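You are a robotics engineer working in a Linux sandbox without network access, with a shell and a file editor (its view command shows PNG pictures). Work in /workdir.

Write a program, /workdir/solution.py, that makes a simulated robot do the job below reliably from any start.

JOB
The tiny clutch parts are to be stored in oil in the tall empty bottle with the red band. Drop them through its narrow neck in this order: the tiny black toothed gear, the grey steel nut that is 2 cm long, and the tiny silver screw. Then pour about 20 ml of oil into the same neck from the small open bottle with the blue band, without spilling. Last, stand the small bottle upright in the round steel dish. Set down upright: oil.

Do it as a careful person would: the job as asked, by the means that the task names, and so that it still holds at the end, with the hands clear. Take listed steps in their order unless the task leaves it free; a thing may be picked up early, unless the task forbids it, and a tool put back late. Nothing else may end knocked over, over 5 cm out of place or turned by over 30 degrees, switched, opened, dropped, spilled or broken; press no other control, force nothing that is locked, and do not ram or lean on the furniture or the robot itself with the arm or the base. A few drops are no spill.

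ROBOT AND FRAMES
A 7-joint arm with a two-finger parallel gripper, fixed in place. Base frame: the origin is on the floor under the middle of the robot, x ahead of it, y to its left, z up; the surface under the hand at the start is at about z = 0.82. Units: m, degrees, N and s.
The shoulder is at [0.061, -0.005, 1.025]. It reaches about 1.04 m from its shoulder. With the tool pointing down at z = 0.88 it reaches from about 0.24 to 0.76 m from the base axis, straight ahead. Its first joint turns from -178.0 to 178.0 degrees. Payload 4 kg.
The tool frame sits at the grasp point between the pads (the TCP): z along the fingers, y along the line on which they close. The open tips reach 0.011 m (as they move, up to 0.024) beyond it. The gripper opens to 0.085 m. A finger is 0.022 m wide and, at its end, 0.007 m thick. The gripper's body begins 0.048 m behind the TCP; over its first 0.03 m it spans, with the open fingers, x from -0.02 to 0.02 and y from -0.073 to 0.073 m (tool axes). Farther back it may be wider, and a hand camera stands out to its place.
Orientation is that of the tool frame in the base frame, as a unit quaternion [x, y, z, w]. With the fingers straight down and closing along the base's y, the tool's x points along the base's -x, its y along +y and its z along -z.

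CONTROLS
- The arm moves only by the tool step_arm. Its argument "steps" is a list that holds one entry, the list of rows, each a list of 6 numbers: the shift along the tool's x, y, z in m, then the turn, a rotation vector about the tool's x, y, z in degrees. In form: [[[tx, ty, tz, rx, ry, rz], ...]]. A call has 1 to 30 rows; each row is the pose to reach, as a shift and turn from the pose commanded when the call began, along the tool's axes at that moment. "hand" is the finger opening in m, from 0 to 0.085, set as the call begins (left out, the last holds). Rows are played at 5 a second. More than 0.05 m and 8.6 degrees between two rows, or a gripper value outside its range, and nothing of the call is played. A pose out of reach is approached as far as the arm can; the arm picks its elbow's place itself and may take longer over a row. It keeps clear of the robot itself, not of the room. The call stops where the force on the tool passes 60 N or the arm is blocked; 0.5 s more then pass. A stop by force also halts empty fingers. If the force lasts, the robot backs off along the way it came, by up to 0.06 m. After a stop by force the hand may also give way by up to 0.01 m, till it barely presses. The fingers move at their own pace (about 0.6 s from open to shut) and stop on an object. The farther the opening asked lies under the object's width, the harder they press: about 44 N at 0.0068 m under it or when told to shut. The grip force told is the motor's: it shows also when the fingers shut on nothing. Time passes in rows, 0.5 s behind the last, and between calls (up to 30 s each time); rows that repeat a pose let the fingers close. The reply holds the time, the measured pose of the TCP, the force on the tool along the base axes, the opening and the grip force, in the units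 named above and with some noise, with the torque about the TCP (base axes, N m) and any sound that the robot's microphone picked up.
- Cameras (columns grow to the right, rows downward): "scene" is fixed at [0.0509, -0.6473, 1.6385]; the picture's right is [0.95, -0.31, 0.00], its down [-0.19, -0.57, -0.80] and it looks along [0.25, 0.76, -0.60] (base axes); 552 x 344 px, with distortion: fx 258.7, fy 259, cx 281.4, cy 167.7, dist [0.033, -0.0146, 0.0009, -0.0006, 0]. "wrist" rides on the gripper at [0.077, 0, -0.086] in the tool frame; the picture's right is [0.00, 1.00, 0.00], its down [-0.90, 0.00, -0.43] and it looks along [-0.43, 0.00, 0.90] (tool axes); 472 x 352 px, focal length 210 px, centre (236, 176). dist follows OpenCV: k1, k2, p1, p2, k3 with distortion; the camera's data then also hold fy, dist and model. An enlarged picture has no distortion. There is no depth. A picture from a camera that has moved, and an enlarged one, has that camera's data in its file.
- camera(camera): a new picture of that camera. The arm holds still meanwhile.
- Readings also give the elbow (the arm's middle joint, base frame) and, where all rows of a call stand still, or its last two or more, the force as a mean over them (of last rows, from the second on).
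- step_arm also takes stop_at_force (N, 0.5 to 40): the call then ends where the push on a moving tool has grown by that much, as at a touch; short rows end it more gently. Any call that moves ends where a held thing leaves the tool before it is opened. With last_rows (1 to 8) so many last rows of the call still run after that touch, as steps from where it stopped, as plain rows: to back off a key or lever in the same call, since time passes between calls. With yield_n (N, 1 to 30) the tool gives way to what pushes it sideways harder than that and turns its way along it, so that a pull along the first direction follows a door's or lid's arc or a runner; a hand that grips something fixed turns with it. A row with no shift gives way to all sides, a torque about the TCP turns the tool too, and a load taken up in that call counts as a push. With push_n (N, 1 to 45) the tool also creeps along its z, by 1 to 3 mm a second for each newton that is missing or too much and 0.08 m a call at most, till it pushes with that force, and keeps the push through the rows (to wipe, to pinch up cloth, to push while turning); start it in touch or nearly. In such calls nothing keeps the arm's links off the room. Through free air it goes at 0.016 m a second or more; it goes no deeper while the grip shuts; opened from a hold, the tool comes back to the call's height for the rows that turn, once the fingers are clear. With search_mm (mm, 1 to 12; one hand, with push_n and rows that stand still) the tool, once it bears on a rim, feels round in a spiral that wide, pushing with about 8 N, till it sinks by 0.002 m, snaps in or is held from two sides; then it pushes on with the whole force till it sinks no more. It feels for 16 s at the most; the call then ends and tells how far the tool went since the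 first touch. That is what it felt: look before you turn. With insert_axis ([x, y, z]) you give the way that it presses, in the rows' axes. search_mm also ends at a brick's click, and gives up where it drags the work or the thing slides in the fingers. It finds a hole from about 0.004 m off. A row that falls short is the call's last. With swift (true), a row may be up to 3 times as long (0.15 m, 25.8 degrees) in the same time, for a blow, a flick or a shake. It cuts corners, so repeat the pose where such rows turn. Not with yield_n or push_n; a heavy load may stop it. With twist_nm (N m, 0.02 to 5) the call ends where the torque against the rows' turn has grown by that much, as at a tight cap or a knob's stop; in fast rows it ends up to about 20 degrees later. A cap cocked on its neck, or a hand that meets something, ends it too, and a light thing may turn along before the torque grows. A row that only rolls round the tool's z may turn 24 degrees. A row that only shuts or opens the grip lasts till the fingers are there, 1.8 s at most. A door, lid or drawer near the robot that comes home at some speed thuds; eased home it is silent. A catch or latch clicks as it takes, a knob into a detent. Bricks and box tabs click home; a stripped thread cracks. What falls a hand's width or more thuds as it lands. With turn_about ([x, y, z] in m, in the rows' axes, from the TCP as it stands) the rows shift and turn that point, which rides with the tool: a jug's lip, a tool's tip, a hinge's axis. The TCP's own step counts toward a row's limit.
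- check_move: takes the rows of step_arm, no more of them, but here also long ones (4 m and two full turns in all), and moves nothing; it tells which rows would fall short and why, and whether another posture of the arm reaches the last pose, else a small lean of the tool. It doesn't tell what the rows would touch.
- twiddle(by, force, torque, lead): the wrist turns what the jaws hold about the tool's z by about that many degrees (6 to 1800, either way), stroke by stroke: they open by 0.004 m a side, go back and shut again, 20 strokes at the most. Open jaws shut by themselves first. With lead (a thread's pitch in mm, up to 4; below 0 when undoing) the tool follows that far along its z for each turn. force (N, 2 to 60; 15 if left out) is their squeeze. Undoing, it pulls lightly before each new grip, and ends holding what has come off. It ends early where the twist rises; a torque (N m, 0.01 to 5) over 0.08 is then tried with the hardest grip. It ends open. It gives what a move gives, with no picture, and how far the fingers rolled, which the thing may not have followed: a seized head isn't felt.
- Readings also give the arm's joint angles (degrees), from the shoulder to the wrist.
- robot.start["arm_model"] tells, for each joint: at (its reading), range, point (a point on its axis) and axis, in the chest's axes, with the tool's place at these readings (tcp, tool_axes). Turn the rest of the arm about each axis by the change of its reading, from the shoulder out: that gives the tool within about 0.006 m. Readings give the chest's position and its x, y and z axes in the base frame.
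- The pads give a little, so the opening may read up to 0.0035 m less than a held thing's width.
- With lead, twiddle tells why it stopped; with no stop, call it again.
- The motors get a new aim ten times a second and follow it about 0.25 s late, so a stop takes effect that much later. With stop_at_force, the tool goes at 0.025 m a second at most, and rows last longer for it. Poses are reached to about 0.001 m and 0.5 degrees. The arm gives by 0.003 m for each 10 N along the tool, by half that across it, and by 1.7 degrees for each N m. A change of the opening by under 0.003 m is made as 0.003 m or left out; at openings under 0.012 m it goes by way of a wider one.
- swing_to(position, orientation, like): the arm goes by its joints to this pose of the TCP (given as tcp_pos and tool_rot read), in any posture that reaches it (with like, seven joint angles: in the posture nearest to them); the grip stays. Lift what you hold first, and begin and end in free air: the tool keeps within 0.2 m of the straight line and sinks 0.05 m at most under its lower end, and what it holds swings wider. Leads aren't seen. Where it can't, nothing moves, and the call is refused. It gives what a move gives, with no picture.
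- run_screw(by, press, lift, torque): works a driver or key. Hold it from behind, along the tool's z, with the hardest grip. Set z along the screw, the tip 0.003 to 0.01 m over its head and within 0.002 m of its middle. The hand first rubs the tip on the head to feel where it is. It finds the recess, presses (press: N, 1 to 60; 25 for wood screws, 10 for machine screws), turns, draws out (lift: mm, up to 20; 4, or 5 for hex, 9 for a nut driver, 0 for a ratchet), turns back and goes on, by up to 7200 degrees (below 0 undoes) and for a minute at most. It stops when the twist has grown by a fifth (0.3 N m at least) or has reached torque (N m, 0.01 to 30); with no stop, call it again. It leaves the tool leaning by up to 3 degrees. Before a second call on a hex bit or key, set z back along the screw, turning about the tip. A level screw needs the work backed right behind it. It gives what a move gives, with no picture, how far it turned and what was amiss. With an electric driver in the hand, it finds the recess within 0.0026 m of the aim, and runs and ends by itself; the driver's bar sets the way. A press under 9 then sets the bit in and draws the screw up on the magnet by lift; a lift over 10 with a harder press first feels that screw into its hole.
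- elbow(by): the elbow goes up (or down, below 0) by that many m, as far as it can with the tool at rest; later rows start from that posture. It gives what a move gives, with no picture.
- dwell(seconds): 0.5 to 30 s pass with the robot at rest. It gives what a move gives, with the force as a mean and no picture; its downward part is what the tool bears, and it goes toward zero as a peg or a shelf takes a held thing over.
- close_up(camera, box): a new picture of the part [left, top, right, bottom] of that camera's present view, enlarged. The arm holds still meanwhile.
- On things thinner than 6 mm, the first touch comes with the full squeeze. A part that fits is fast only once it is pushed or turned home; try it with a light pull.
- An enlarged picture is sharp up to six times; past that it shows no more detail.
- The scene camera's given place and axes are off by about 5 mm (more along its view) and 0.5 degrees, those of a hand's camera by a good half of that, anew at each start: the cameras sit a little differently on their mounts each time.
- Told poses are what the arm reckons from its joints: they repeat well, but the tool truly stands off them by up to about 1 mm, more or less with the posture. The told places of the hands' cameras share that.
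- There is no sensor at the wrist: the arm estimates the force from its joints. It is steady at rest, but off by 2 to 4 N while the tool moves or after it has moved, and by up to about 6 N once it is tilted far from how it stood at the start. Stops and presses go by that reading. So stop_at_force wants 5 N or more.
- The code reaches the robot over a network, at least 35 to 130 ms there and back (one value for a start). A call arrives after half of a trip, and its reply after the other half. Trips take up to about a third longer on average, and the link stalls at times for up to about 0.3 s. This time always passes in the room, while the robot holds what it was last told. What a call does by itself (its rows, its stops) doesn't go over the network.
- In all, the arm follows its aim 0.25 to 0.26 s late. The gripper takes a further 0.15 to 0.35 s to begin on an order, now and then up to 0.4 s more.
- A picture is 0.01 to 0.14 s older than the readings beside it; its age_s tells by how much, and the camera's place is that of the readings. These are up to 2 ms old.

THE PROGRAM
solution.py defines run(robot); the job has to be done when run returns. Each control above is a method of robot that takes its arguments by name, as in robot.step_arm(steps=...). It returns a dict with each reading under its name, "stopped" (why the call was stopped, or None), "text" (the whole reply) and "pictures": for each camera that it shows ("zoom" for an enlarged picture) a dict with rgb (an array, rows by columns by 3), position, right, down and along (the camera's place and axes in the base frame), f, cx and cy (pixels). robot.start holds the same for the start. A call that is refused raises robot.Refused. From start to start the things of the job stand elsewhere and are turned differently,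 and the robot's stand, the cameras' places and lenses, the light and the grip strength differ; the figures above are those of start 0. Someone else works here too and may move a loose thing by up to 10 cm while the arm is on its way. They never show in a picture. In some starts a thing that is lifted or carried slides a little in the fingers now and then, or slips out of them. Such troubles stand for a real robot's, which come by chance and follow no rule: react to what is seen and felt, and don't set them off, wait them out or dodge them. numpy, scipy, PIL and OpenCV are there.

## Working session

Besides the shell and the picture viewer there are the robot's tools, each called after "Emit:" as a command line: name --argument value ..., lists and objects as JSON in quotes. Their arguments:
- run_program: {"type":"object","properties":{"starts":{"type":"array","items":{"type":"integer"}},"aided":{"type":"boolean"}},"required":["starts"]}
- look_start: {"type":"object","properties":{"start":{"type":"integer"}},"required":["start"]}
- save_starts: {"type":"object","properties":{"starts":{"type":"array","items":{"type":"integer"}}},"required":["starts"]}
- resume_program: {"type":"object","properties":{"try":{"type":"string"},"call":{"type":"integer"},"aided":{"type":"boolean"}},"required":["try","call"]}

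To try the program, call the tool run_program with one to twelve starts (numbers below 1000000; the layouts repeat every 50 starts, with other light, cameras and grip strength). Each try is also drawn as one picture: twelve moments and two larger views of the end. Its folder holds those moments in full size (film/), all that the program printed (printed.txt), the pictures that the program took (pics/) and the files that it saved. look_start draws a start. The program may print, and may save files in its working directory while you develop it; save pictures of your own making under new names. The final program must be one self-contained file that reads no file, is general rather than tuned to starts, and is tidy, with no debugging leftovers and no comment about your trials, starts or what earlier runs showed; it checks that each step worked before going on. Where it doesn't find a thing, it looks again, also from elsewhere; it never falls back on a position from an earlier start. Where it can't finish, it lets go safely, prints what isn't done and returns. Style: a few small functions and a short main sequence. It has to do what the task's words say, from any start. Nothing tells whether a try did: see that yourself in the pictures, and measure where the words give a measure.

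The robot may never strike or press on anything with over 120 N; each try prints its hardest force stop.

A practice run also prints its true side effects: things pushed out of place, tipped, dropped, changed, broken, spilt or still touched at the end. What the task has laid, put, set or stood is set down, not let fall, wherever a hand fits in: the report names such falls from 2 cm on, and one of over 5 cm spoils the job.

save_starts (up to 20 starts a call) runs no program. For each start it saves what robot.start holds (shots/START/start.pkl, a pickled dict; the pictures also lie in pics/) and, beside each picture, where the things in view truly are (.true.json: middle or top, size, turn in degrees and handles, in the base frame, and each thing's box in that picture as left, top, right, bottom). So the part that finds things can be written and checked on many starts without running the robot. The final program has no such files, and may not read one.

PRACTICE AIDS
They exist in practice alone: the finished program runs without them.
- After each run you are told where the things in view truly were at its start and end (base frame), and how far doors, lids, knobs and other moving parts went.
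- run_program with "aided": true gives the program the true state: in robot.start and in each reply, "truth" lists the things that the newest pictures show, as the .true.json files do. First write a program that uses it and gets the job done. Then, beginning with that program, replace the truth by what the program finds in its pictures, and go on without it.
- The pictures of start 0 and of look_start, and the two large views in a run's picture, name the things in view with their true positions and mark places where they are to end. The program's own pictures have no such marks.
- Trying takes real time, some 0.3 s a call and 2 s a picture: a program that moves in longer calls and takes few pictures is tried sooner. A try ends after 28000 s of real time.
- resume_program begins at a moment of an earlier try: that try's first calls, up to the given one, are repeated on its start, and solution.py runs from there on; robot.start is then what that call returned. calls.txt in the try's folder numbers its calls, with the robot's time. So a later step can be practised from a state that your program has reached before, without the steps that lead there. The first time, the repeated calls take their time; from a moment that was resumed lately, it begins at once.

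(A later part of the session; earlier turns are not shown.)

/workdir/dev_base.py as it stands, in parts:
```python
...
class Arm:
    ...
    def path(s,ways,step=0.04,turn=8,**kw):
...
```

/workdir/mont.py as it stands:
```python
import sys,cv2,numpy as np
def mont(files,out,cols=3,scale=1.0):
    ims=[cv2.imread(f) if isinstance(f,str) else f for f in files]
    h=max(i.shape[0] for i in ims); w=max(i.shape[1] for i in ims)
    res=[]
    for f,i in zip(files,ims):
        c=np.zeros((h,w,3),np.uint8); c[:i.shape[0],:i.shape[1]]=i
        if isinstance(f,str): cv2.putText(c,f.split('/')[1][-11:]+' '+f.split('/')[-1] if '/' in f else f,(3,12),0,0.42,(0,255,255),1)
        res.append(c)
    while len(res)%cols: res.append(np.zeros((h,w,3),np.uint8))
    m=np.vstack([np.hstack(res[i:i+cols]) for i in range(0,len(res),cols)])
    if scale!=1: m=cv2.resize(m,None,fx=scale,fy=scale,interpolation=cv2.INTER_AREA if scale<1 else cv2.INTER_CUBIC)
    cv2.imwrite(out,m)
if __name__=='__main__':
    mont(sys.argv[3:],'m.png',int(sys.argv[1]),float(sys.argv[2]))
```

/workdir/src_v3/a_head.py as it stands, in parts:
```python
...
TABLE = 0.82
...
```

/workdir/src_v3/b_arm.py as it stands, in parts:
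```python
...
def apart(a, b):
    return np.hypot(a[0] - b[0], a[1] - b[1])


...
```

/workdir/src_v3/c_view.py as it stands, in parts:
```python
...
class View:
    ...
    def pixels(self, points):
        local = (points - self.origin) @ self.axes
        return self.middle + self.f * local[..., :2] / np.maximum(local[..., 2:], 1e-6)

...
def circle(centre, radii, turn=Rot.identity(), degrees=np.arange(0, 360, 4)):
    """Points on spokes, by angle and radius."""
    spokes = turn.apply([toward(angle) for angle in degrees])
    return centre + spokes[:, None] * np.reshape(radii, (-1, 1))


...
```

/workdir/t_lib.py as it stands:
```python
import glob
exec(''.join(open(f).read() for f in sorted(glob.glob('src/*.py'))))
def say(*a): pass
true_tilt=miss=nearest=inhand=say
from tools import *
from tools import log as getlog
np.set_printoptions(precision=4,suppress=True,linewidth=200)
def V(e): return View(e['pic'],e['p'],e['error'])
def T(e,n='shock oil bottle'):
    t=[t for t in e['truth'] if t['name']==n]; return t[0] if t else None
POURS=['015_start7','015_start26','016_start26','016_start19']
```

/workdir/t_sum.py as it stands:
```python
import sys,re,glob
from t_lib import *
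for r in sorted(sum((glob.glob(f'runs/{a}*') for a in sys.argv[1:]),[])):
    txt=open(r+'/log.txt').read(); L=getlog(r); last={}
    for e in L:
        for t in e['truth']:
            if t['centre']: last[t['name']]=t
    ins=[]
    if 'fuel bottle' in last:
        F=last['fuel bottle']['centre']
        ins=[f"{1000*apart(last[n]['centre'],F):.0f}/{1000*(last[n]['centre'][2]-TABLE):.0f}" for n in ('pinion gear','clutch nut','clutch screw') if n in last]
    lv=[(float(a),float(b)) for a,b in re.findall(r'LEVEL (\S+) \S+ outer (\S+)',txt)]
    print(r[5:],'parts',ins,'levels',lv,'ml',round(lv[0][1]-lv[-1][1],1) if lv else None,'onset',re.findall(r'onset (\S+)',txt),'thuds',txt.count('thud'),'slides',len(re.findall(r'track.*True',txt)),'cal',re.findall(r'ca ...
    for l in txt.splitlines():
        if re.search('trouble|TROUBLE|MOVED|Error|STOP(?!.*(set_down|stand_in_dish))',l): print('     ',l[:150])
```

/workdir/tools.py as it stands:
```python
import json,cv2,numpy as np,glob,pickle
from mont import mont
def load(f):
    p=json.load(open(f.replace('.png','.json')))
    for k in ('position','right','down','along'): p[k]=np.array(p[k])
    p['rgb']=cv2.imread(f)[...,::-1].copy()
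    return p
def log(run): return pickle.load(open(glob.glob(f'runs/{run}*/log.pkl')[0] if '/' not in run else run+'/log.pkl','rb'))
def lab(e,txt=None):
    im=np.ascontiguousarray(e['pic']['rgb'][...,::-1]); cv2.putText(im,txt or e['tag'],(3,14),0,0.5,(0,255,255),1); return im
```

Emit:
run_program --starts '[152,155,156,157,158,159,180,181,182,183,186,190]' --aided true

```text
start 152: the program ran to its end; ended at 556 s after 390 calls; force stops 0; side effects: none; picture: runs/048_start152/film.png
truly, at the start (base frame, m): fuel bottle middle [0.506, -0.175, 0.904], turned 87.0 degrees; shock oil bottle middle [0.515, 0.304, 0.864], turned 9.0 degrees; steel parts dish middle [0.577, -0.294, 0.832], turned -14.0 degrees
truly, at the end (base frame, m): fuel bottle middle [0.506, -0.175, 0.904], turned 87.0 degrees; shock oil bottle middle [0.578, -0.293, 0.868], turned 56.0 degrees; steel parts dish middle [0.577, -0.294, 0.832], turned -14.0 degrees; nitro engine middle [0.702, -0.087, 0.865], turned -110.0 degrees; bench scale tare button middle [0.694, -0.42, 0.839], slid to -0.0 (shut 0.0, open 0.002); bench scale middle [0.78, -0.365, 0.829], turned -90.0 degrees; shop rag middle [0.662, -0.567, 0.823], its own corners [[0.558, -0.469, 0.823], [0.563, -0.666, 0.823], [0.761, -0.662, 0.824], [0.756, -0.465, 0.823]], 100% lying open; rear foam wheel middle [0.759, 0.054, 0.85], turned -57.0 degrees; clutch shoe middle [0.667, 0.096, 0.822], turned -51.0 degrees
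truly, parts that move: bench scale tare button slides from 0 (shut) to 2 (open) mm: -0 at the start, -0 to -0 on the way, -0 at the end; front belt pulley turns from 0 (shut) to 360 (open) degrees: 1.4 at the start, 1.4 to 1.4 on the way, 1.4 at the end; tank lid turns from 0 (shut) to 85 (open) degrees: -0 at the start, -0 to -0 on the way, -0 at the end; spur gear turns from 0 (shut) to 360 (open) degrees: 1.9 at the start, 1.9 to 1.9 on the way, 1.9 at the end; rear belt pulley turns from 0 (shut) to 360 (open) degrees: 1.9 at the start, 1.9 to 1.9 on the way, 1.9 at the end; rear left suspension arm turns from 0 (shut) to 4 (open) degrees: -0 at the start, -0 to -0 on the way, -0 at the end; front left suspension arm turns from 0 (shut) to 4 (open) degrees: -0 at the start, -0 to -0 on the way, -0 at the end; front right suspension arm turns from 0 (shut) to 4 (open) degrees: -0 at the start, -0 to -0 on the way, -0 at the end

start 155: the program ran to its end; ended at 397 s after 280 calls; force stops 0; side effects: none; picture: runs/048_start155/film.png
truly, at the start (base frame, m): fuel bottle middle [0.385, -0.138, 0.904], turned -173.0 degrees; shock oil bottle middle [0.439, 0.208, 0.864], turned -44.0 degrees; steel parts dish middle [0.56, -0.159, 0.832], turned -2.0 degrees
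truly, at the end (base frame, m): fuel bottle middle [0.385, -0.138, 0.904], turned -173.0 degrees; shock oil bottle middle [0.56, -0.16, 0.868], turned 153.0 degrees; steel parts dish middle [0.56, -0.159, 0.832], turned -2.0 degrees; nitro engine middle [0.702, -0.137, 0.865], turned -110.0 degrees; clutch shoe middle [0.667, 0.046, 0.822], turned -51.0 degrees; thrust ring middle [0.692, 0.034, 0.821], turned -90.0 degrees; cup washer middle [0.683, 0.051, 0.821], turned -90.0 degrees; clutch shoe middle [0.669, 0.072, 0.822], turned -54.0 degrees; rear foam wheel middle [0.759, 0.004, 0.85], turned -57.0 degrees; clutch bell middle [0.722, 0.058, 0.833], turned -90.0 degrees; flywheel middle [0.695, 0.096, 0.826], turned -54.0 degrees; rear belt pulley middle [0.767, 0.057, 0.852], turned to 1.9 degrees (shut 0.0, open 360.0); front foam wheel middle [0.616, 0.223, 0.85], turned -57.0 degrees; bench scale tare button middle [0.694, -0.47, 0.839], slid to -0.0 (shut 0.0, open 0.002)
truly, parts that move: front belt pulley turns from 0 (shut) to 360 (open) degrees: 1.4 at the start, 1.4 to 1.4 on the way, 1.4 at the end; rear belt pulley turns from 0 (shut) to 360 (open) degrees: 1.9 at the start, 1.9 to 1.9 on the way, 1.9 at the end; front left suspension arm turns from 0 (shut) to 4 (open) degrees: -0 at the start, -0 to -0 on the way, -0 at the end; tank lid turns from 0 (shut) to 85 (open) degrees: -0 at the start, -0 to -0 on the way, -0 at the end; front right suspension arm turns from 0 (shut) to 4 (open) degrees: -0 at the start, -0 to -0 on the way, -0 at the end; rear left suspension arm turns from 0 (shut) to 4 (open) degrees: -0 at the start, -0 to -0 on the way, -0 at the end; front left steering knuckle turns from -18 (shut) to 18 (open) degrees: -0 at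 the start, -0 to -0 on the way, -0 at the end; front left tie rod turns from -20 (shut) to 20 (open) degrees: 0 at the start, 0 to 0 on the way, 0 at the end

start 156: the program ran to its end; ended at 369 s after 274 calls; force stops 0; side effects: none; picture: runs/048_start156/film.png
truly, at the start (base frame, m): fuel bottle middle [0.447, 0.177, 0.904], turned 81.0 degrees; shock oil bottle middle [0.41, 0.099, 0.864], turned 120.0 degrees; steel parts dish middle [0.516, -0.362, 0.832], turned 13.0 degrees
truly, at the end (base frame, m): fuel bottle middle [0.447, 0.177, 0.904], turned 81.0 degrees; shock oil bottle middle [0.516, -0.363, 0.868], turned 58.0 degrees; steel parts dish middle [0.516, -0.362, 0.832], turned 14.0 degrees; bench scale tare button middle [0.644, -0.47, 0.839], slid to -0.0 (shut 0.0, open 0.002); nitro engine middle [0.652, -0.137, 0.865], turned -110.0 degrees; bench scale middle [0.73, -0.415, 0.829], turned -90.0 degrees; tyre sander switch middle [0.866, -0.375, 0.888], slid to 0.0 (shut 0.0, open 0.012)
truly, parts that move: front left suspension arm turns from 0 (shut) to 4 (open) degrees: -0 at the start, -0 to -0 on the way, -0 at the end; front belt pulley turns from 0 (shut) to 360 (open) degrees: 1.4 at the start, 1.4 to 1.4 on the way, 1.4 at the end; tank lid turns from 0 (shut) to 85 (open) degrees: -0 at the start, -0 to -0 on the way, -0 at the end; front right suspension arm turns from 0 (shut) to 4 (open) degrees: -0 at the start, -0 to -0 on the way, -0 at the end; front right steering knuckle turns from -18 (shut) to 18 (open) degrees: -0 at the start, -0 to -0 on the way, -0 at the end; rear belt pulley turns from 0 (shut) to 360 (open) degrees: 1.9 at the start, 1.9 to 1.9 on the way, 1.9 at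 the end; brake lever turns from 0 (shut) to 25 (open) degrees: -0 at the start, -0 to -0 on the way, -0 at the end; rear left suspension arm turns from 0 (shut) to 4 (open) degrees: -0 at the start, -0 to -0 on the way, -0 at the end

start 157: the program ran to its end; ended at 347 s after 255 calls; force stops 0; side effects: none; picture: runs/048_start157/film.png
truly, at the start (base frame, m): fuel bottle middle [0.379, -0.131, 0.904], turned 176.0 degrees; shock oil bottle middle [0.466, -0.111, 0.864], turned 80.0 degrees; steel parts dish middle [0.547, -0.218, 0.832], turned 107.0 degrees
truly, at the end (base frame, m): fuel bottle middle [0.379, -0.131, 0.904], turned 176.0 degrees; shock oil bottle middle [0.546, -0.216, 0.868], turned 120.0 degrees; steel parts dish middle [0.547, -0.218, 0.832], turned 107.0 degrees; nitro engine middle [0.702, -0.187, 0.865], turned -110.0 degrees; clutch shoe middle [0.667, -0.004, 0.822], turned -51.0 degrees; thrust ring middle [0.692, -0.016, 0.821], turned -90.0 degrees; cup washer middle [0.683, 0.001, 0.821], turned -90.0 degrees; clutch shoe middle [0.669, 0.022, 0.822], turned -54.0 degrees; rear foam wheel middle [0.759, -0.046, 0.85], turned -57.0 degrees; clutch bell middle [0.722, 0.008, 0.833], turned -90.0 degrees; flywheel middle [0.695, 0.046, 0.826], turned -54.0 degrees; rear belt pulley middle [0.767, 0.007, 0.852], turned to 1.9 degrees (shut 0.0, open 360.0); rear left suspension arm middle [0.783, -0.029, 0.839], turned to -0.0 degrees (shut 0.0, open 4.0); battery box lid middle [0.717, 0.11, 0.86], turned -57.0 degrees; front belt pulley middle [0.671, 0.137, 0.842], turned to 1.4 degrees (shut 0.0, open 360.0)
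truly, parts that move: front belt pulley turns from 0 (shut) to 360 (open) degrees: 1.4 at the start, 1.4 to 1.4 on the way, 1.4 at the end; front left suspension arm turns from 0 (shut) to 4 (open) degrees: -0 at the start, -0 to -0 on the way, -0 at the end; rear belt pulley turns from 0 (shut) to 360 (open) degrees: 1.9 at the start, 1.9 to 1.9 on the way, 1.9 at the end; tank lid turns from 0 (shut) to 85 (open) degrees: -0 at the start, -0 to -0 on the way, -0 at the end; rear left suspension arm turns from 0 (shut) to 4 (open) degrees: -0 at the start, -0 to -0 on the way, -0 at the end; front left tie rod turns from -20 (shut) to 20 (open) degrees: 0 at the start, 0 to 0 on the way, 0 at the end; front right suspension arm turns from 0 (shut) to 4 (open) degrees: -0 at the start, -0 to -0 on the way, -0 at the end; front left steering knuckle turns from -18 (shut) to 18 (open) degrees: -0 at the start, -0 to -0 on the way, -0 at the end

start 158: the program ran to its end; ended at 354 s after 263 calls; force stops 0; side effects: none; picture: runs/048_start158/film.png
truly, at the start (base frame, m): fuel bottle middle [0.492, 0.046, 0.904], turned -161.0 degrees; shock oil bottle middle [0.446, 0.306, 0.864], turned 89.0 degrees; steel parts dish middle [0.541, -0.399, 0.832], turned -62.0 degrees; front foam wheel middle [0.616, 0.173, 0.85], turned -57.0 degrees
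truly, at the end (base frame, m): fuel bottle middle [0.492, 0.046, 0.904], turned -161.0 degrees; shock oil bottle middle [0.542, -0.4, 0.868], turned 10.0 degrees; steel parts dish middle [0.541, -0.399, 0.832], turned -62.0 degrees; nitro engine middle [0.702, -0.187, 0.865], turned -110.0 degrees; bench scale tare button middle [0.694, -0.52, 0.839], slid to -0.0 (shut 0.0, open 0.002); bench scale middle [0.78, -0.465, 0.829], turned -90.0 degrees; shop rag middle [0.662, -0.667, 0.823], its own corners [[0.558, -0.569, 0.823], [0.562, -0.766, 0.823], [0.761, -0.762, 0.824], [0.756, -0.565, 0.823]], 100% lying open
truly, parts that move: front belt pulley turns from 0 (shut) to 360 (open) degrees: 1.4 at the start, 1.4 to 1.4 on the way, 1.4 at the end; front left suspension arm turns from 0 (shut) to 4 (open) degrees: -0 at the start, -0 to -0 on the way, -0 at the end; tank lid turns from 0 (shut) to 85 (open) degrees: -0 at the start, -0 to -0 on the way, -0 at the end; rear belt pulley turns from 0 (shut) to 360 (open) degrees: 1.9 at the start, 1.9 to 1.9 on the way, 1.9 at the end; brake lever turns from 0 (shut) to 25 (open) degrees: -0 at the start, -0 to -0 on the way, -0 at the end; spur gear turns from 0 (shut) to 360 (open) degrees: 1.9 at the start, 1.9 to 1.9 on the way, 1.9 at the end; rear left suspension arm turns from 0 (shut) to 4 (open) degrees: -0 at the start, -0 to -0 on the way, -0 at the end; rear right suspension arm turns from 0 (shut) to 4 (open) degrees: -0 at the start, -0 to -0 on the way, -0 at the end

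start 159: the program ran to its end; ended at 378 s after 277 calls; force stops 0; side effects: none; picture: runs/048_start159/film.png
truly, at the start (base frame, m): fuel bottle middle [0.362, -0.001, 0.904], turned 34.0 degrees; shock oil bottle middle [0.49, 0.172, 0.864], turned -4.0 degrees; steel parts dish middle [0.548, -0.445, 0.832], turned -15.0 degrees
truly, at the end (base frame, m): fuel bottle middle [0.362, -0.001, 0.904], turned 34.0 degrees; shock oil bottle middle [0.548, -0.444, 0.868], turned -68.0 degrees; steel parts dish middle [0.548, -0.445, 0.832], turned -15.0 degrees; bench scale tare button middle [0.694, -0.52, 0.839], slid to -0.0 (shut 0.0, open 0.002); nitro engine middle [0.702, -0.187, 0.865], turned -110.0 degrees; bench scale middle [0.78, -0.465, 0.829], turned -90.0 degrees; shop rag middle [0.662, -0.667, 0.823], its own corners [[0.558, -0.569, 0.823], [0.562, -0.766, 0.823], [0.761, -0.762, 0.824], [0.756, -0.565, 0.823]], 100% lying open
truly, parts that move: front belt pulley turns from 0 (shut) to 360 (open) degrees: 1.4 at the start, 1.4 to 1.4 on the way, 1.4 at the end; front left suspension arm turns from 0 (shut) to 4 (open) degrees: -0 at the start, -0 to -0 on the way, -0 at the end; tank lid turns from 0 (shut) to 85 (open) degrees: -0 at the start, -0 to -0 on the way, -0 at the end; front right suspension arm turns from 0 (shut) to 4 (open) degrees: -0 at the start, -0 to -0 on the way, -0 at the end; rear belt pulley turns from 0 (shut) to 360 (open) degrees: 1.9 at the start, 1.9 to 1.9 on the way, 1.9 at the end; rear left suspension arm turns from 0 (shut) to 4 (open) degrees: -0 at the start, -0 to -0 on the way, -0 at the end; front left steering knuckle turns from -18 (shut) to 18 (open) degrees: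 -0 at the start, -0 to -0 on the way, -0 at the end; front left tie rod turns from -20 (shut) to 20 (open) degrees: 0 at the start, 0 to 0 on the way, 0 at the end

start 180: the program ran to its end; ended at 373 s after 291 calls; force stops 0; side effects: none; picture: runs/048_start180/film.png
truly, at the start (base frame, m): fuel bottle middle [0.413, -0.155, 0.904], turned -60.0 degrees; shock oil bottle middle [0.369, 0.178, 0.864], turned 173.0 degrees; steel parts dish middle [0.551, -0.12, 0.832], turned 173.0 degrees; front foam wheel middle [0.616, 0.273, 0.85], turned -57.0 degrees; front left suspension arm middle [0.652, 0.289, 0.841], turned to -0.0 degrees (shut 0.0, open 4.0)
truly, at the end (base frame, m): fuel bottle middle [0.413, -0.155, 0.904], turned -60.0 degrees; shock oil bottle middle [0.551, -0.118, 0.868], turned 128.0 degrees; steel parts dish middle [0.551, -0.12, 0.832], turned 172.0 degrees; nitro engine middle [0.702, -0.087, 0.865], turned -110.0 degrees; clutch shoe middle [0.667, 0.096, 0.822], turned -51.0 degrees; cup washer middle [0.683, 0.101, 0.821], turned -90.0 degrees; clutch shoe middle [0.669, 0.123, 0.822], turned -54.0 degrees; rear foam wheel middle [0.759, 0.054, 0.85], turned -57.0 degrees; clutch bell middle [0.722, 0.108, 0.833], turned -90.0 degrees; flywheel middle [0.695, 0.147, 0.826], turned -54.0 degrees; rear left suspension arm middle [0.783, 0.071, 0.839], turned to -0.0 degrees (shut 0.0, open 4.0); exhaust coupler middle [0.681, 0.183, 0.833], turned -90.0 degrees; battery box lid middle [0.717, 0.211, 0.86], turned -57.0 degrees; bench scale tare button middle [0.694, -0.42, 0.839], slid to -0.0 (shut 0.0, open 0.002); front foam wheel middle [0.616, 0.273, 0.85], turned -57.0 degrees
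truly, parts that move: front left suspension arm turns from 0 (shut) to 4 (open) degrees: -0 at the start, -0 to -0 on the way, -0 at the end; bench scale tare button slides from 0 (shut) to 2 (open) mm: -0 at the start, -0 to -0 on the way, -0 at the end; rear belt pulley turns from 0 (shut) to 360 (open) degrees: 1.9 at the start, 1.9 to 1.9 on the way, 1.9 at the end; rear left suspension arm turns from 0 (shut) to 4 (open) degrees: -0 at the start, -0 to -0 on the way, -0 at the end; front belt pulley turns from 0 (shut) to 360 (open) degrees: 1.4 at the start, 1.4 to 1.4 on the way, 1.4 at the end; tank lid turns from 0 (shut) to 85 (open) degrees: -0 at the start, -0 to -0 on the way, -0 at the end; front left steering knuckle turns from -18 (shut) to 18 (open) degrees: -0 at the start, -0 to -0 on the way, -0 at the end; front left tie rod turns from -20 (shut) to 20 (open) degrees: 0 at the start, 0 to 0 on the way, 0 at the end

start 181: the program ran to its end; ended at 367 s after 286 calls; force stops 0; side effects: none; picture: runs/048_start181/film.png
truly, at the start (base frame, m): fuel bottle middle [0.38, -0.154, 0.904], turned -176.0 degrees; clutch nut middle [0.669, 0.104, 0.83], turned -80.0 degrees; shock oil bottle middle [0.494, 0.203, 0.864], turned -169.0 degrees; steel parts dish middle [0.553, -0.333, 0.832], turned 58.0 degrees
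truly, at the end (base frame, m): fuel bottle middle [0.38, -0.153, 0.904], turned -176.0 degrees; shock oil bottle middle [0.553, -0.332, 0.868], turned 136.0 degrees; steel parts dish middle [0.553, -0.333, 0.832], turned 58.0 degrees; nitro engine middle [0.702, -0.137, 0.865], turned -110.0 degrees; bench scale middle [0.78, -0.415, 0.829], turned -90.0 degrees; shop rag middle [0.662, -0.617, 0.823], its own corners [[0.558, -0.519, 0.823], [0.563, -0.716, 0.823], [0.761, -0.712, 0.824], [0.756, -0.515, 0.823]], 100% lying open; clutch shoe middle [0.667, 0.046, 0.822], turned -51.0 degrees; rear foam wheel middle [0.759, 0.004, 0.85], turned -57.0 degrees
truly, parts that move: front left steering knuckle turns from -18 (shut) to 18 (open) degrees: -0 at the start, -0 to -0 on the way, -0 at the end; front belt pulley turns from 0 (shut) to 360 (open) degrees: 1.4 at the start, 1.4 to 1.4 on the way, 1.4 at the end; front left suspension arm turns from 0 (shut) to 4 (open) degrees: -0 at the start, -0 to -0 on the way, -0 at the end; front left tie rod turns from -20 (shut) to 20 (open) degrees: 0 at the start, 0 to 0 on the way, 0 at the end; rear belt pulley turns from 0 (shut) to 360 (open) degrees: 1.9 at the start, 1.9 to 1.9 on the way, 1.9 at the end; rear left suspension arm turns from 0 (shut) to 4 (open) degrees: -0 at the start, -0 to -0 on the way, -0 at the end; tank lid turns from 0 (shut) to 85 (open) degrees: -0 at the start, -0 to -0 on the way, -0 at the end; front right suspension arm turns from 0 (shut) to 4 (open) degrees: -0 at the start, -0 to -0 on the way, -0 at the end

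start 182: the program ran to its end; ended at 369 s after 273 calls; force stops 0; side effects: none; picture: runs/048_start182/film.png
truly, at the start (base frame, m): fuel bottle middle [0.351, 0.148, 0.904], turned 94.0 degrees; shock oil bottle middle [0.365, 0.337, 0.864], turned -60.0 degrees; steel parts dish middle [0.545, -0.183, 0.832], turned -56.0 degrees
truly, at the end (base frame, m): fuel bottle middle [0.351, 0.148, 0.904], turned 94.0 degrees; shock oil bottle middle [0.545, -0.183, 0.868], turned -128.0 degrees; steel parts dish middle [0.545, -0.183, 0.832], turned -56.0 degrees; nitro engine middle [0.702, -0.087, 0.865], turned -110.0 degrees; clutch shoe middle [0.667, 0.096, 0.822], turned -51.0 degrees; clutch shoe middle [0.669, 0.122, 0.822], turned -54.0 degrees; clutch bell middle [0.722, 0.108, 0.833], turned -90.0 degrees; bench scale middle [0.78, -0.365, 0.829], turned -90.0 degrees; flywheel middle [0.695, 0.146, 0.826], turned -54.0 degrees
truly, parts that move: front belt pulley turns from 0 (shut) to 360 (open) degrees: 1.4 at the start, 1.4 to 1.4 on the way, 1.4 at the end; front left suspension arm turns from 0 (shut) to 4 (open) degrees: -0 at the start, -0 to -0 on the way, -0 at the end; tank lid turns from 0 (shut) to 85 (open) degrees: -0 at the start, -0 to -0 on the way, -0 at the end; rear belt pulley turns from 0 (shut) to 360 (open) degrees: 1.9 at the start, 1.9 to 1.9 on the way, 1.9 at the end; rear left suspension arm turns from 0 (shut) to 4 (open) degrees: -0 at the start, -0 to -0 on the way, -0 at the end; front left steering knuckle turns from -18 (shut) to 18 (open) degrees: -0 at the start, -0 to -0 on the way, -0 at the end; front left tie rod turns from -20 (shut) to 20 (open) degrees: 0 at the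 start, 0 to 0 on the way, 0 at the end; front right suspension arm turns from 0 (shut) to 4 (open) degrees: -0 at the start, -0 to -0 on the way, -0 at the end

start 183: the program ran to its end; ended at 369 s after 285 calls; force stops 0; side effects: none; picture: runs/048_start183/film.png
truly, at the start (base frame, m): fuel bottle middle [0.423, 0.198, 0.904], turned 86.0 degrees; shock oil bottle middle [0.298, 0.285, 0.864], turned 155.0 degrees; steel parts dish middle [0.554, -0.146, 0.832], turned 100.0 degrees; front foam wheel middle [0.616, 0.273, 0.85], turned -57.0 degrees
truly, at the end (base frame, m): fuel bottle middle [0.423, 0.199, 0.904], turned 86.0 degrees; shock oil bottle middle [0.553, -0.145, 0.868], turned 89.0 degrees; steel parts dish middle [0.554, -0.146, 0.832], turned 100.0 degrees; nitro engine middle [0.702, -0.087, 0.865], turned -110.0 degrees; clutch shoe middle [0.667, 0.096, 0.822], turned -51.0 degrees; thrust ring middle [0.692, 0.084, 0.821], turned -90.0 degrees; cup washer middle [0.683, 0.101, 0.821], turned -90.0 degrees; clutch shoe middle [0.669, 0.122, 0.822], turned -54.0 degrees; rear foam wheel middle [0.759, 0.054, 0.85], turned -57.0 degrees; clutch bell middle [0.722, 0.108, 0.833], turned -90.0 degrees; flywheel middle [0.695, 0.146, 0.826], turned -54.0 degrees; bench scale tare button middle [0.694, -0.42, 0.839], slid to -0.0 (shut 0.0, open 0.002); exhaust coupler middle [0.681, 0.183, 0.833], turned -90.0 degrees; exhaust coupler middle [0.668, 0.2, 0.833], turned -90.0 degrees; exhaust coupler middle [0.655, 0.215, 0.833], turned -90.0 degrees; bench scale middle [0.78, -0.365, 0.829], turned -90.0 degrees
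truly, parts that move: rear belt pulley turns from 0 (shut) to 360 (open) degrees: 1.9 at the start, 1.9 to 1.9 on the way, 1.9 at the end; rear left suspension arm turns from 0 (shut) to 4 (open) degrees: -0 at the start, -0 to -0 on the way, -0 at the end; brake lever turns from 0 (shut) to 25 (open) degrees: -0 at the start, -0 to -0 on the way, -0 at the end; front left suspension arm turns from 0 (shut) to 4 (open) degrees: -0 at the start, -0 to -0 on the way, -0 at the end; front belt pulley turns from 0 (shut) to 360 (open) degrees: 1.4 at the start, 1.4 to 1.4 on the way, 1.4 at the end; tank lid turns from 0 (shut) to 85 (open) degrees: -0 at the start, -0 to -0 on the way, -0 at the end; front right suspension arm turns from 0 (shut) to 4 (open) degrees: -0 at the start, -0 to -0 on the way, -0 at the end; bench scale tare button slides from 0 (shut) to 2 (open) mm: -0 at the start, -0 to -0 on the way, -0 at the end

start 186: the program ran to its end; ended at 1168 s after 661 calls; force stops 0; side effects: none; picture: runs/048_start186/film.png
truly, at the start (base frame, m): fuel bottle middle [0.339, 0.148, 0.904], turned -48.0 degrees; shock oil bottle middle [0.384, 0.007, 0.864], turned 139.0 degrees; steel parts dish middle [0.549, -0.17, 0.832], turned 140.0 degrees
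truly, at the end (base frame, m): fuel bottle middle [0.339, 0.148, 0.904], turned -48.0 degrees; shock oil bottle middle [0.384, 0.007, 0.864], turned 139.0 degrees; steel parts dish middle [0.549, -0.17, 0.832], turned 140.0 degrees
truly, parts that move: front left suspension arm turns from 0 (shut) to 4 (open) degrees: -0 at the start, -0 to -0 on the way, -0 at the end; front belt pulley turns from 0 (shut) to 360 (open) degrees: 1.4 at the start, 1.4 to 1.4 on the way, 1.4 at the end; tank lid turns from 0 (shut) to 85 (open) degrees: -0 at the start, -0 to -0 on the way, -0 at the end; rear belt pulley turns from 0 (shut) to 360 (open) degrees: 1.9 at the start, 1.9 to 1.9 on the way, 1.9 at the end; rear left suspension arm turns from 0 (shut) to 4 (open) degrees: -0 at the start, -0 to -0 on the way, -0 at the end; front left steering knuckle turns from -18 (shut) to 18 (open) degrees: -0 at the start, -0 to -0 on the way, -0 at the end; front left tie rod turns from -20 (shut) to 20 (open) degrees: 0 at the start, 0 to 0 on the way, 0 at the end; front right suspension arm turns from 0 (shut) to 4 (open) degrees: -0 at the start, -0 to -0 on the way, -0 at the end
Stopped, as the gear was not found. Not done: drop in the gear, drop in the nut, drop in the screw, pour the oil, stand the oil bottle in the dish.

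start 190: the program ran to its end; ended at 404 s after 277 calls; force stops 0; side effects: none; picture: runs/048_start190/film.png
truly, at the start (base frame, m): fuel bottle middle [0.333, 0.001, 0.904], turned 151.0 degrees; shock oil bottle middle [0.391, 0.444, 0.864], turned -26.0 degrees; steel parts dish middle [0.525, -0.233, 0.832], turned 84.0 degrees
truly, at the end (base frame, m): fuel bottle middle [0.333, 0.001, 0.904], turned 151.0 degrees; shock oil bottle middle [0.525, -0.233, 0.868], turned -106.0 degrees; steel parts dish middle [0.525, -0.233, 0.832], turned 84.0 degrees; nitro engine middle [0.652, -0.087, 0.865], turned -110.0 degrees; bench scale middle [0.73, -0.365, 0.829], turned -90.0 degrees; clutch shoe middle [0.617, 0.096, 0.822], turned -51.0 degrees; thrust ring middle [0.642, 0.084, 0.821], turned -90.0 degrees; rear foam wheel middle [0.709, 0.054, 0.85], turned -57.0 degrees; cup washer middle [0.633, 0.101, 0.821], turned -90.0 degrees; clutch shoe middle [0.619, 0.122, 0.822], turned -54.0 degrees; clutch bell middle [0.672, 0.108, 0.833], turned -90.0 degrees; rear left suspension arm middle [0.733, 0.071, 0.839], turned to -0.0 degrees (shut 0.0, open 4.0); rear belt pulley middle [0.717, 0.107, 0.852], turned to 1.9 degrees (shut 0.0, open 360.0)
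truly, parts that move: front left steering knuckle turns from -18 (shut) to 18 (open) degrees: -0 at the start, -0 to -0 on the way, -0 at the end; front belt pulley turns from 0 (shut) to 360 (open) degrees: 1.4 at the start, 1.4 to 1.4 on the way, 1.4 at the end; front left suspension arm turns from 0 (shut) to 4 (open) degrees: -0 at the start, -0 to -0 on the way, -0 at the end; rear belt pulley turns from 0 (shut) to 360 (open) degrees: 1.9 at the start, 1.9 to 1.9 on the way, 1.9 at the end; rear left suspension arm turns from 0 (shut) to 4 (open) degrees: -0 at the start, -0 to -0 on the way, -0 at the end; brake lever turns from 0 (shut) to 25 (open) degrees: -0 at the start, -0 to -0 on the way, -0 at the end; tank lid turns from 0 (shut) to 85 (open) degrees: -0 at the start, -0 to -0 on the way, -0 at the end; sanding arm turns from 0 (shut) to 18 (open) degrees: -0 at the start, -0 to -0 on the way, -0 at the end
```

```bash
cd /workdir && python t_sum.py 048; head -60 runs/048_start186/log.txt | cut -c1-200; grep -n "pinion" runs/048_start186/log.txt | cut -c1-200 | head -30
```

```text
048_start152 parts ['3/8', '19/8', '14/6'] levels [] ml None onset ['81'] thuds 3 slides 0 cal ['0.1341 6'] end 390 555.8
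        STOP 113 play<travel<drop<bring_over_neck<store_part stopped in row 13: the held thing left the tool; the commanded pose is [0.5648, -0.099, 1.0586]
        trouble what the fingers held slipped out
        MOVED 115 clutch nut [0.669, 0.154, 0.83] [0.59, -0.069, 0.83]
        trouble there is no room to take the screw
048_start155 parts ['0/8', '9/14', '15/8'] levels [] ml None onset ['77'] thuds 3 slides 3 cal ['0.1212 6'] end 280 397
        MOVED 155 shock oil bottle [0.439, 0.208, 0.864] [0.434, 0.211, 0.869]
      TROUBLE the oil bottle does not stay in the hand as it was taken
        STOP 157 play<let_go<attempt stopped in row 5: the force on the tool changed by as much as was aske [0.4457, 0.2044, 0.8709]
        MOVED 165 shock oil bottle [0.434, 0.211, 0.869] [0.439, 0.208, 0.864]
048_start156 parts ['1/8', '24/14', '17/6'] levels [] ml None onset ['77'] thuds 3 slides 0 cal ['0.1781 6'] end 274 369.1
048_start157 parts ['24/8', '1/14', '26/6'] levels [] ml None onset ['75'] thuds 3 slides 0 cal ['0.08476 6'] end 255 346.9
048_start158 parts ['1/8', '19/8', '28/8'] levels [] ml None onset ['76'] thuds 3 slides 1 cal ['0.1092 6'] end 263 353.9
048_start159 parts ['3/8', '18/8', '24/6'] levels [] ml None onset ['82'] thuds 2 slides 0 cal ['0.13 6'] end 277 377.4
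048_start180 parts ['3/8', '11/8', '21/8'] levels [] ml None onset ['84'] thuds 3 slides 3 cal ['0.09603 6'] end 291 372.5
048_start181 parts ['1/8', '18/8', '21/6'] levels [] ml None onset ['84'] thuds 3 slides 1 cal ['0.1418 6'] end 286 367
        STOP 125 play<rise<travel<drop<bring_over_neck stopped in row 8: the held thing left the tool; the commanded pose is  [0.5788, 0.1161, 1.0354]
        trouble what the fingers held slipped out
048_start182 parts ['1/8', '1/23', '15/6'] levels [] ml None onset ['78'] thuds 3 slides 0 cal ['0.1522 6'] end 273 369.1
        MOVED 96 clutch nut [0.669, 0.154, 0.83] [0.609, 0.173, 0.83]
048_start183 parts ['25/8', '14/8', '24/6'] levels [] ml None onset ['82'] thuds 3 slides 0 cal ['0.09556 6'] end 285 368.6
        MOVED 122 pinion gear [0.428, 0.189, 0.828] [0.407, 0.18, 0.828]
048_start186 parts ['38/4', '333/10', '243/2'] levels [] ml None onset [] thuds 1 slides 0 cal ['0.112 6'] end 661 1168
        STOP 82 play<travel<drop<bring_over_neck<store_part stopped in row 14: the held thing left the tool; the commanded pose is [0.4064, 0.15, 1.0599]
        trouble what the fingers held slipped out
        MOVED 84 pinion gear [0.654, 0.089, 0.824] [0.364, 0.177, 0.824]
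      TROUBLE the gear was not caught
      TROUBLE the gear was not found
      TROUBLE the gear was not found
      TROUBLE the gear was not found
048_start190 parts ['4/8', '15/8', '14/8'] levels [] ml None onset ['77'] thuds 3 slides 0 cal ['0.1577 6'] end 277 404.1
        MOVED 128 pinion gear [0.334, 0.001, 0.828] [0.33, 0.004, 0.828]
STEP find the bottles and the dish 0
  sight tall bottle 1 [1.0065] 90 [ 2.8 -0.2] -0.3
  sight tall bottle 1 [1.0071] 83 [ 3.2 -0.3] -0.2
  sight tall bottle 1 [0.9    0.3931] 87 [0.7 2.3] -0.6
  sight tall bottle 1 [1.0064] 90 [0.6 2.6] -0.4
  sight tall bottle 1 [1.0068] 90 [ 2.8 -0.3] -0.1
  sight tall bottle 1 [1.0065] 90 [ 0.3 -2.6] -0.3
  sight tall bottle 1 [0.8688 0.4831] 83 [ 0.2 -2.7] -0.6
calibration [-1.554  -0.8906  0.1661 -3.5522 -2.7977 -0.0227] 0.112 6
  sight tall bottle 1 [1.0065] 90 [0.1 0. ] -0.5
  sight oil bottle 1 [1.008] 90 [0. 0.] 1.5
  sight dish 1 [1.0066] 0 [0.5 0.6] 0
STEP drop in the gear 45.4
  blob gear [ 0.5001 -0.1417] 8.4 4.3 [1.46 0.09 0.87] False steel parts dish 56.5
  blob gear [0.5796 0.1174] 8.8 5.8 [1.65 0.02 1.03] False clutch screw 1.5
  blob gear [0.5799 0.1175] 8.8 5.4 [1.69 0.02 1.02] False clutch screw 1.5
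  blob gear [0.6537 0.0895] 9.7 9.1 [1.62 0.88 0.35] True pinion gear 0.6
  open share 0 0.0015
  pinch -11.96 90 0.006 0.001079 0.1662
  down 0.4 [-0.9, -0.6, 0.0]
  gripped gear 0.0084 21.7 [-0.4118 -0.1469  0.5   ] [-0.9, -0.6, 0.0]
  STOP 82 play<travel<drop<bring_over_neck<store_part stopped in row 14: the held thing left the tool; the commanded pose is [0.4064, 0.15, 1.0599]
  heard 82 thud
  trouble what the fingers held slipped out
  MOVED 84 pinion gear [0.654, 0.089, 0.824] [0.364, 0.177, 0.824]
  blob gear [0.2139 0.1283] 9.6 7.7 [1.62 0.01 0.61] False fuel bottle 126.6
  blob gear [0.2437 0.0731] 8.9 8.3 [1.68 0.01 0.51] False fuel bottle 121.2
  blob gear [0.5799 0.1175] 8.8 5.7 [1.66 0.03 1.03] False clutch screw 1.5
  blob gear [0.2448 0.0084] 13.1 8.5 [1.65 0.01 0.8 ] False shock oil bottle 139.2
  blob gear [0.2138 0.1938] 10.6 7.7 [1.39 0.01 0.73] False fuel bottle 133.3
  blob gear [0.5797 0.1174] 8.8 5.4 [1.65 0.02 1.01] False clutch screw 1.5
  blob gear [0.6678 0.1047] 11.2 10.3 [1.53 0.03 1.06] False clutch nut 1.3
  blob gear [0.6924 0.0341] 11.4 11.2 [2.09 0.   0.4 ] False thrust ring 0.4
  blob gear [ 0.2127 -0.1078] 9 7.7 [2.06 0.01 0.55] False shock oil bottle 206.2
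  blob gear [ 0.245  -0.0541] 8.6 8.5 [1.71 0.01 0.52] False shock oil bottle 151.8
  blob gear [0.6924 0.0343] 11.5 11.1 [2.07 0.   0.41] False thrust ring 0.5
  blob gear [0.6358 0.2779] 11.1 9.5 [0.76 0.02 0.83] True front left suspension arm 42.1
  blob gear [0.6437 0.2911] 15 15.2 [1.07 0.02 1.13] False front left suspension arm 52.7
  blob gear [0.7059 0.2846] 11.3 8.2 [1.41 0.02 1.02] False front right suspension arm 19.1
  blob gear [0.7561 0.1712] 10.2 7.9 [0.69 0.03 0.92] True fuel tank 13.3
  blob gear [0.7745 0.1479] 7.1 6.1 [1.11 0.03 0.87] False fuel tank 42.8
  blob gear [0.7796 0.139 ] 8 7 [1.1  0.02 0.92] False fuel tank 53.0
  blob gear [0.7471 0.1804] 7.3 5.5 [0.92 0.07 1.17] False fuel tank 3.9
  blob gear [0.7554 0.1734] 10.3 7.9 [0.72 0.01 0.99] True fuel tank 11.0
  blob gear [0.7741 0.1494] 7.2 6.6 [1.1  0.04 0.84] False fuel tank 41.3
  blob gear [0.779  0.1403] 8.1 7.1 [1.06 0.02 0.91] False fuel tank 51.6
  blob gear [ 0.2132 -0.1735] 10 7.6 [1.78 0.01 0.57] False shock oil bottle 248.5
  blob gear [0.7381 0.1167] 8.3 5.9 [0.97 0.07 0.98] False battery box lid 47.7
  blob gear [0.6975 0.3151] 9.6 6.4 [0.95 0.03 0.82] False front right suspension arm 40.1
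  blob gear [0.6946 0.3147] 10.6 9.7 [0.89 0.01 0.92] True front right suspension arm 41.8
  blob gear [0.7384 0.2889] 15.4 4.1 [1.2  0.03 1.15] False front right suspension arm 13.8
  blob gear [0.7794 0.1418] 8 7 [1.15 0.02 0.9 ] False fuel tank 50.7
  blob gear [0.777  0.2876] 9.8 7.2 [1.09 0.06 0.69] False front foam wheel 35.0
  blob gear [ 0.6779 -0.4933] 13.4 3.3 [0.66 0.06 1.01] False bench scale tare button 28.3
  blob gear [ 0.6967 -0.468 ] 9.8 8.2 [1.3  0.01 1.  ] False bench scale tare button 3.3
TROUBLE the gear was not caught
  blob gear [0.6679 0.1048] 11 10.2 [1.51 0.03 1.05] False clutch nut 1.4
  blob gear [0.6655 0.09  ] 7.2 4.7 [1.19  nan 1.  ] False clutch nut 14.5
  blob gear [0.6925 0.0345] 11.5 11.1 [2.1  0.01 0.41] False thrust ring 0.7
  blob gear [0.5798 0.1172] 8.8 6.2 [1.59 0.02 1.03] False clutch screw 1.2
17:  blob gear [0.6537 0.0895] 9.7 9.1 [1.62 0.88 0.35] True pinion gear 0.6
25:  MOVED 84 pinion gear [0.654, 0.089, 0.824] [0.364, 0.177, 0.824]
```

View /workdir/runs/048_start186/film.png

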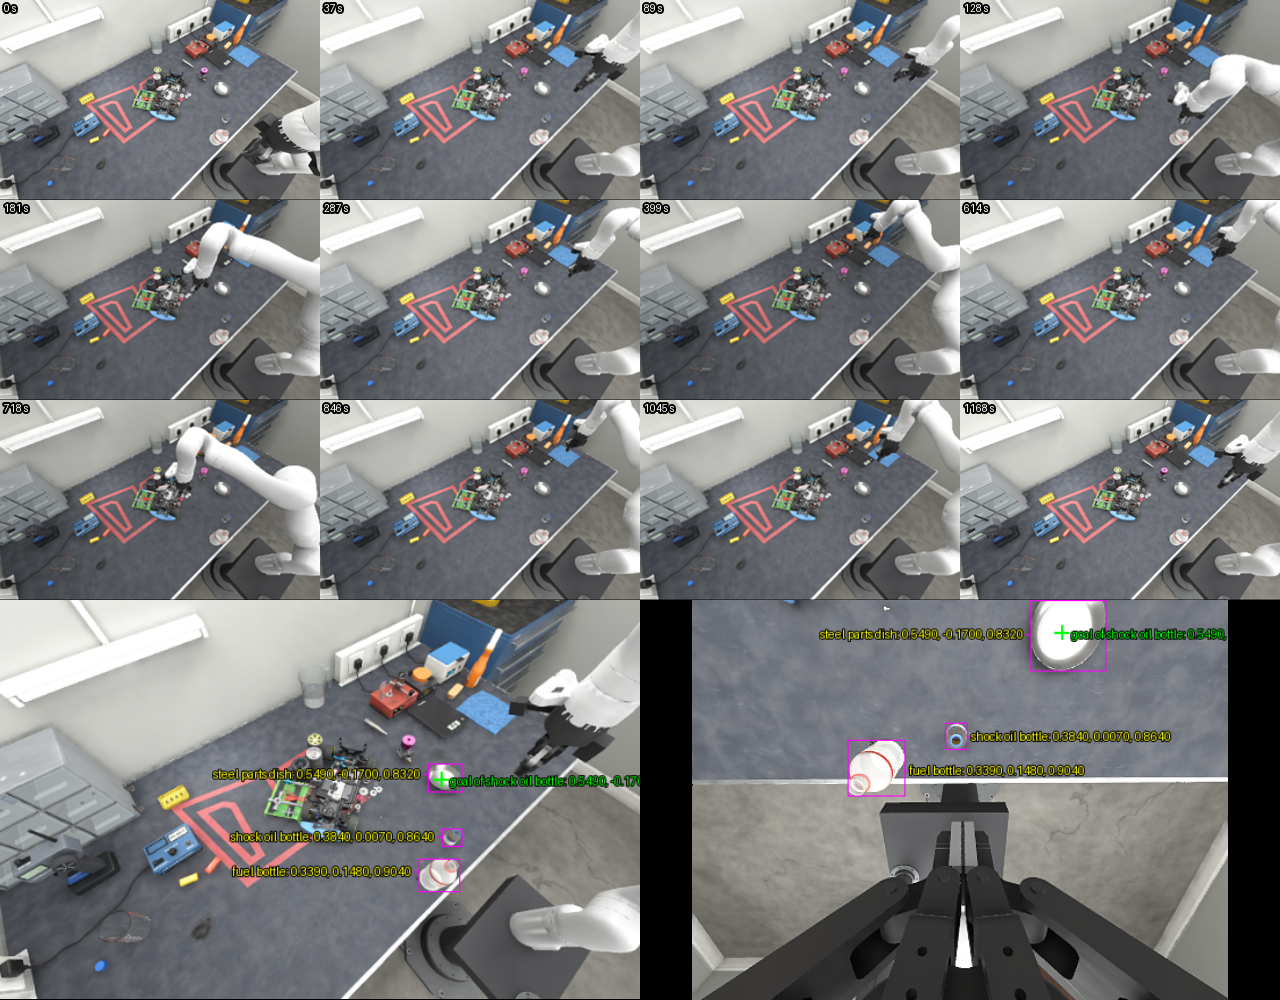

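```bash
cd /workdir && cat t_lib.py; python - <<'EOF'
from t_lib import *
L=getlog('runs/048_start186')
g=np.array([0.364,0.177,0.824]); ims=[]
for e in L:
    if e['n']<83: continue
    v=V(e); px=v.pixels(g)
    if 10<px[0]<462 and 10<px[1]<342 and e['pic']['f']>400:
        im=e['pic']['rgb'].copy(); cv2.circle(im,tuple(px.round().astype(int).tolist()),22,(0,255,0),1)
        ims.append(lab(im,f"{e['n']} {e['tag'][:20]}"))
print(len(ims)); mont(ims[:9],3)
EOF
```

```text
import glob
exec(''.join(open(f).read() for f in sorted(glob.glob('src/*.py'))))
def say(*a): pass
true_tilt=miss=nearest=inhand=say
from tools import *
from tools import log as getlog
np.set_printoptions(precision=4,suppress=True,linewidth=200)
def V(e): return View(e['pic'],e['p'],e['error'])
def T(e,n='shock oil bottle'):
    t=[t for t in e['truth'] if t['name']==n]; return t[0] if t else None
POURS=['015_start7','015_start26','016_start26','016_start19']Traceback (most recent call last):
  File "<stdin>", line 9, in <module>
  File "/workdir/tools.py", line 10, in lab
    im=np.ascontiguousarray(e['pic']['rgb'][...,::-1]); cv2.putText(im,txt or e['tag'],(3,14),0,0.5,(0,255,255),1); return im
                            ~^^^^^^^
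IndexError: only integers, slices (`:`), ellipsis (`...`), numpy.newaxis (`None`) and integer or boolean arrays are valid indices
```

```bash
cd /workdir && cat > t_slips.py <<'EOF'
from t_lib import *
import re,os
N=('pinion gear','clutch nut','clutch screw'); tot=0
for r in sorted(glob.glob('runs/*')):
    if not os.path.exists(r+'/log.txt') or not os.path.exists(r+'/log.pkl'): continue
    txt=open(r+'/log.txt').read()
    if 'STEP drop in the gear' not in txt: continue
    tot+=1
    ev=[(int(m[1]),m[2],np.array(eval(m[3]))) for m in re.finditer(r'STOP (\d+) (\S*(?:drop|pick)\S*) .*left the tool.*(\[.*\])',txt)]
    if not ev: continue
    try: L=getlog(r)
    except Exception as e: continue
    for n,w,p in ev:
        last={};after={}
        for e in L:
            for t in e['truth']:
                if t['centre']:
                    if e['n']<n: last[t['name']]=np.array(t['centre'])
                    else: after.setdefault(t['name'],np.array(t['centre']))
        if 'fuel bottle' not in last: continue
        pre=txt[:txt.index(f'STOP {n} ')]; part=re.findall(r'gripped (\w+)',pre)[-1]; name=next(x for x in N if part in x)
        F=last['fuel bottle']; a=after.get(name)
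        print(r[5:],part,'from pick %.3f'%np.linalg.norm(p-last[name]),'z %.3f'%(p[2]-TABLE),'slip-bottle %.3f'%apart(p,F),'landed-bottle',a is not None and '%.3f'%apart(a,F),'landed-slip',a is not None and '%.3f'%apart(a,p))
print(tot)
EOF
python t_slips.py
```

```text
019_start21 nut from pick 0.394 z 0.238 slip-bottle 0.088 landed-bottle 0.151 landed-slip 0.063
019_start8 screw from pick 0.228 z 0.230 slip-bottle 0.094 landed-bottle 0.086 landed-slip 0.049
022_start19 screw from pick 0.235 z 0.232 slip-bottle 0.260 landed-bottle 0.253 landed-slip 0.059
022_start4 screw from pick 0.288 z 0.237 slip-bottle 0.107 landed-bottle 0.134 landed-slip 0.028
022_start9 screw from pick 0.042 z 0.044 slip-bottle 0.228 landed-bottle 0.228 landed-slip 0.001
024_start20 nut from pick 0.222 z 0.029 slip-bottle 0.223 landed-bottle 0.002 landed-slip 0.222
027_start0 gear from pick 0.397 z 0.243 slip-bottle 0.090 landed-bottle False landed-slip False
027_start78 gear from pick 0.313 z 0.235 slip-bottle 0.183 landed-bottle 0.280 landed-slip 0.098
031_start2 screw from pick 0.339 z 0.238 slip-bottle 0.110 landed-bottle 0.147 landed-slip 0.040
032_start121 nut from pick 0.360 z 0.238 slip-bottle 0.132 landed-bottle 0.171 landed-slip 0.052
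032_start121 screw from pick 0.057 z 0.059 slip-bottle 0.359 landed-bottle 0.362 landed-slip 0.004
032_start121 screw from pick 0.056 z 0.058 slip-bottle 0.362 landed-bottle 0.362 landed-slip 0.006
032_start128 screw from pick 0.056 z 0.058 slip-bottle 0.336 landed-bottle 0.346 landed-slip 0.013
032_start2 screw from pick 0.355 z 0.240 slip-bottle 0.089 landed-bottle 0.108 landed-slip 0.020
042_start36 nut from pick 0.324 z 0.237 slip-bottle 0.104 landed-bottle 0.133 landed-slip 0.029
042_start86 gear from pick 0.301 z 0.237 slip-bottle 0.133 landed-bottle 0.220 landed-slip 0.095
042_start86 screw from pick 0.056 z 0.058 slip-bottle 0.288 landed-bottle 0.291 landed-slip 0.007
046_start163 screw from pick 0.121 z 0.123 slip-bottle 0.227 landed-bottle 0.225 landed-slip 0.012
046_start169 gear from pick 0.358 z 0.239 slip-bottle 0.080 landed-bottle 0.112 landed-slip 0.034
046_start169 screw from pick 0.134 z 0.136 slip-bottle 0.309 landed-bottle 0.324 landed-slip 0.022
047_start152 gear from pick 0.364 z 0.239 slip-bottle 0.071 landed-bottle 0.150 landed-slip 0.080
047_start152 screw from pick 0.156 z 0.158 slip-bottle 0.349 landed-bottle 0.352 landed-slip 0.010
047_start152 screw from pick 0.023 z 0.197 slip-bottle 0.001 landed-bottle 0.021 landed-slip 0.021
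047_start172 screw from pick 0.211 z 0.213 slip-bottle 0.161 landed-bottle 0.188 landed-slip 0.032
047_start173 screw from pick 0.246 z 0.233 slip-bottle 0.182 landed-bottle 0.194 landed-slip 0.014
048_start152 nut from pick 0.357 z 0.239 slip-bottle 0.096 landed-bottle 0.135 landed-slip 0.039
048_start181 screw from pick 0.213 z 0.215 slip-bottle 0.335 landed-bottle 0.338 landed-slip 0.003
048_start186 gear from pick 0.347 z 0.240 slip-bottle 0.067 landed-bottle 0.038 landed-slip 0.050
110
```

```bash
cd /workdir && cat tools.py; python - <<'EOF'
from t_lib import *
L=getlog('runs/048_start186')
g=np.array([0.364,0.177,0.824]); ims=[]
for e in L:
    if e['n']<83: continue
    v=V(e); px=v.pixels(g)
    if 10<px[0]<462 and 10<px[1]<342 and e['pic']['f']>400:
        im=lab(e,f"{e['n']} {e['tag'][:20]}"); cv2.circle(im,tuple(px.round().astype(int).tolist()),22,(0,255,0),1)
        ims.append(im)
print(len(ims)); mont(ims[:9],3)
EOF
```

```text
import json,cv2,numpy as np,glob,pickle
from mont import mont
def load(f):
    p=json.load(open(f.replace('.png','.json')))
    for k in ('position','right','down','along'): p[k]=np.array(p[k])
    p['rgb']=cv2.imread(f)[...,::-1].copy()
    return p
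def log(run): return pickle.load(open(glob.glob(f'runs/{run}*/log.pkl')[0] if '/' not in run else run+'/log.pkl','rb'))
def lab(e,txt=None):
    im=np.ascontiguousarray(e['pic']['rgb'][...,::-1]); cv2.putText(im,txt or e['tag'],(3,14),0,0.5,(0,255,255),1); return im
7Traceback (most recent call last):
  File "<stdin>", line 10, in <module>
  File "/workdir/mont.py", line 13, in mont
    cv2.imwrite(out,m)
    ~~~~~~~~~~~^^^^^^^
cv2.error: OpenCV(4.12.0) :-1: error: (-5:Bad argument) in function 'imwrite'
> Overload resolution failed:
>  - Expected 'filename' to be a str or path-like object
>  - Expected 'filename' to be a str or path-like object
```

```bash
cd /workdir && cat mont.py; python - <<'EOF'
from t_lib import *
L=getlog('runs/048_start186')
g=np.array([0.364,0.177,0.824]); ims=[]
for e in L:
    if e['n']<83: continue
    v=V(e); px=v.pixels(g)
    if 10<px[0]<462 and 10<px[1]<342 and e['pic']['f']>400:
        im=lab(e,f"{e['n']} {e['tag'][:20]}"); cv2.circle(im,tuple(px.round().astype(int).tolist()),22,(0,255,0),1)
        ims.append(im)
print(len(ims)); mont(ims[:6],'m.png',3)
EOF
```

```text
import sys,cv2,numpy as np
def mont(files,out,cols=3,scale=1.0):
    ims=[cv2.imread(f) if isinstance(f,str) else f for f in files]
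    h=max(i.shape[0] for i in ims); w=max(i.shape[1] for i in ims)
    res=[]
    for f,i in zip(files,ims):
        c=np.zeros((h,w,3),np.uint8); c[:i.shape[0],:i.shape[1]]=i
        if isinstance(f,str): cv2.putText(c,f.split('/')[1][-11:]+' '+f.split('/')[-1] if '/' in f else f,(3,12),0,0.42,(0,255,255),1)
        res.append(c)
    while len(res)%cols: res.append(np.zeros((h,w,3),np.uint8))
    m=np.vstack([np.hstack(res[i:i+cols]) for i in range(0,len(res),cols)])
    if scale!=1: m=cv2.resize(m,None,fx=scale,fy=scale,interpolation=cv2.INTER_AREA if scale<1 else cv2.INTER_CUBIC)
    cv2.imwrite(out,m)
if __name__=='__main__':
    mont(sys.argv[3:],'m.png',int(sys.argv[1]),float(sys.argv[2]))
7
```

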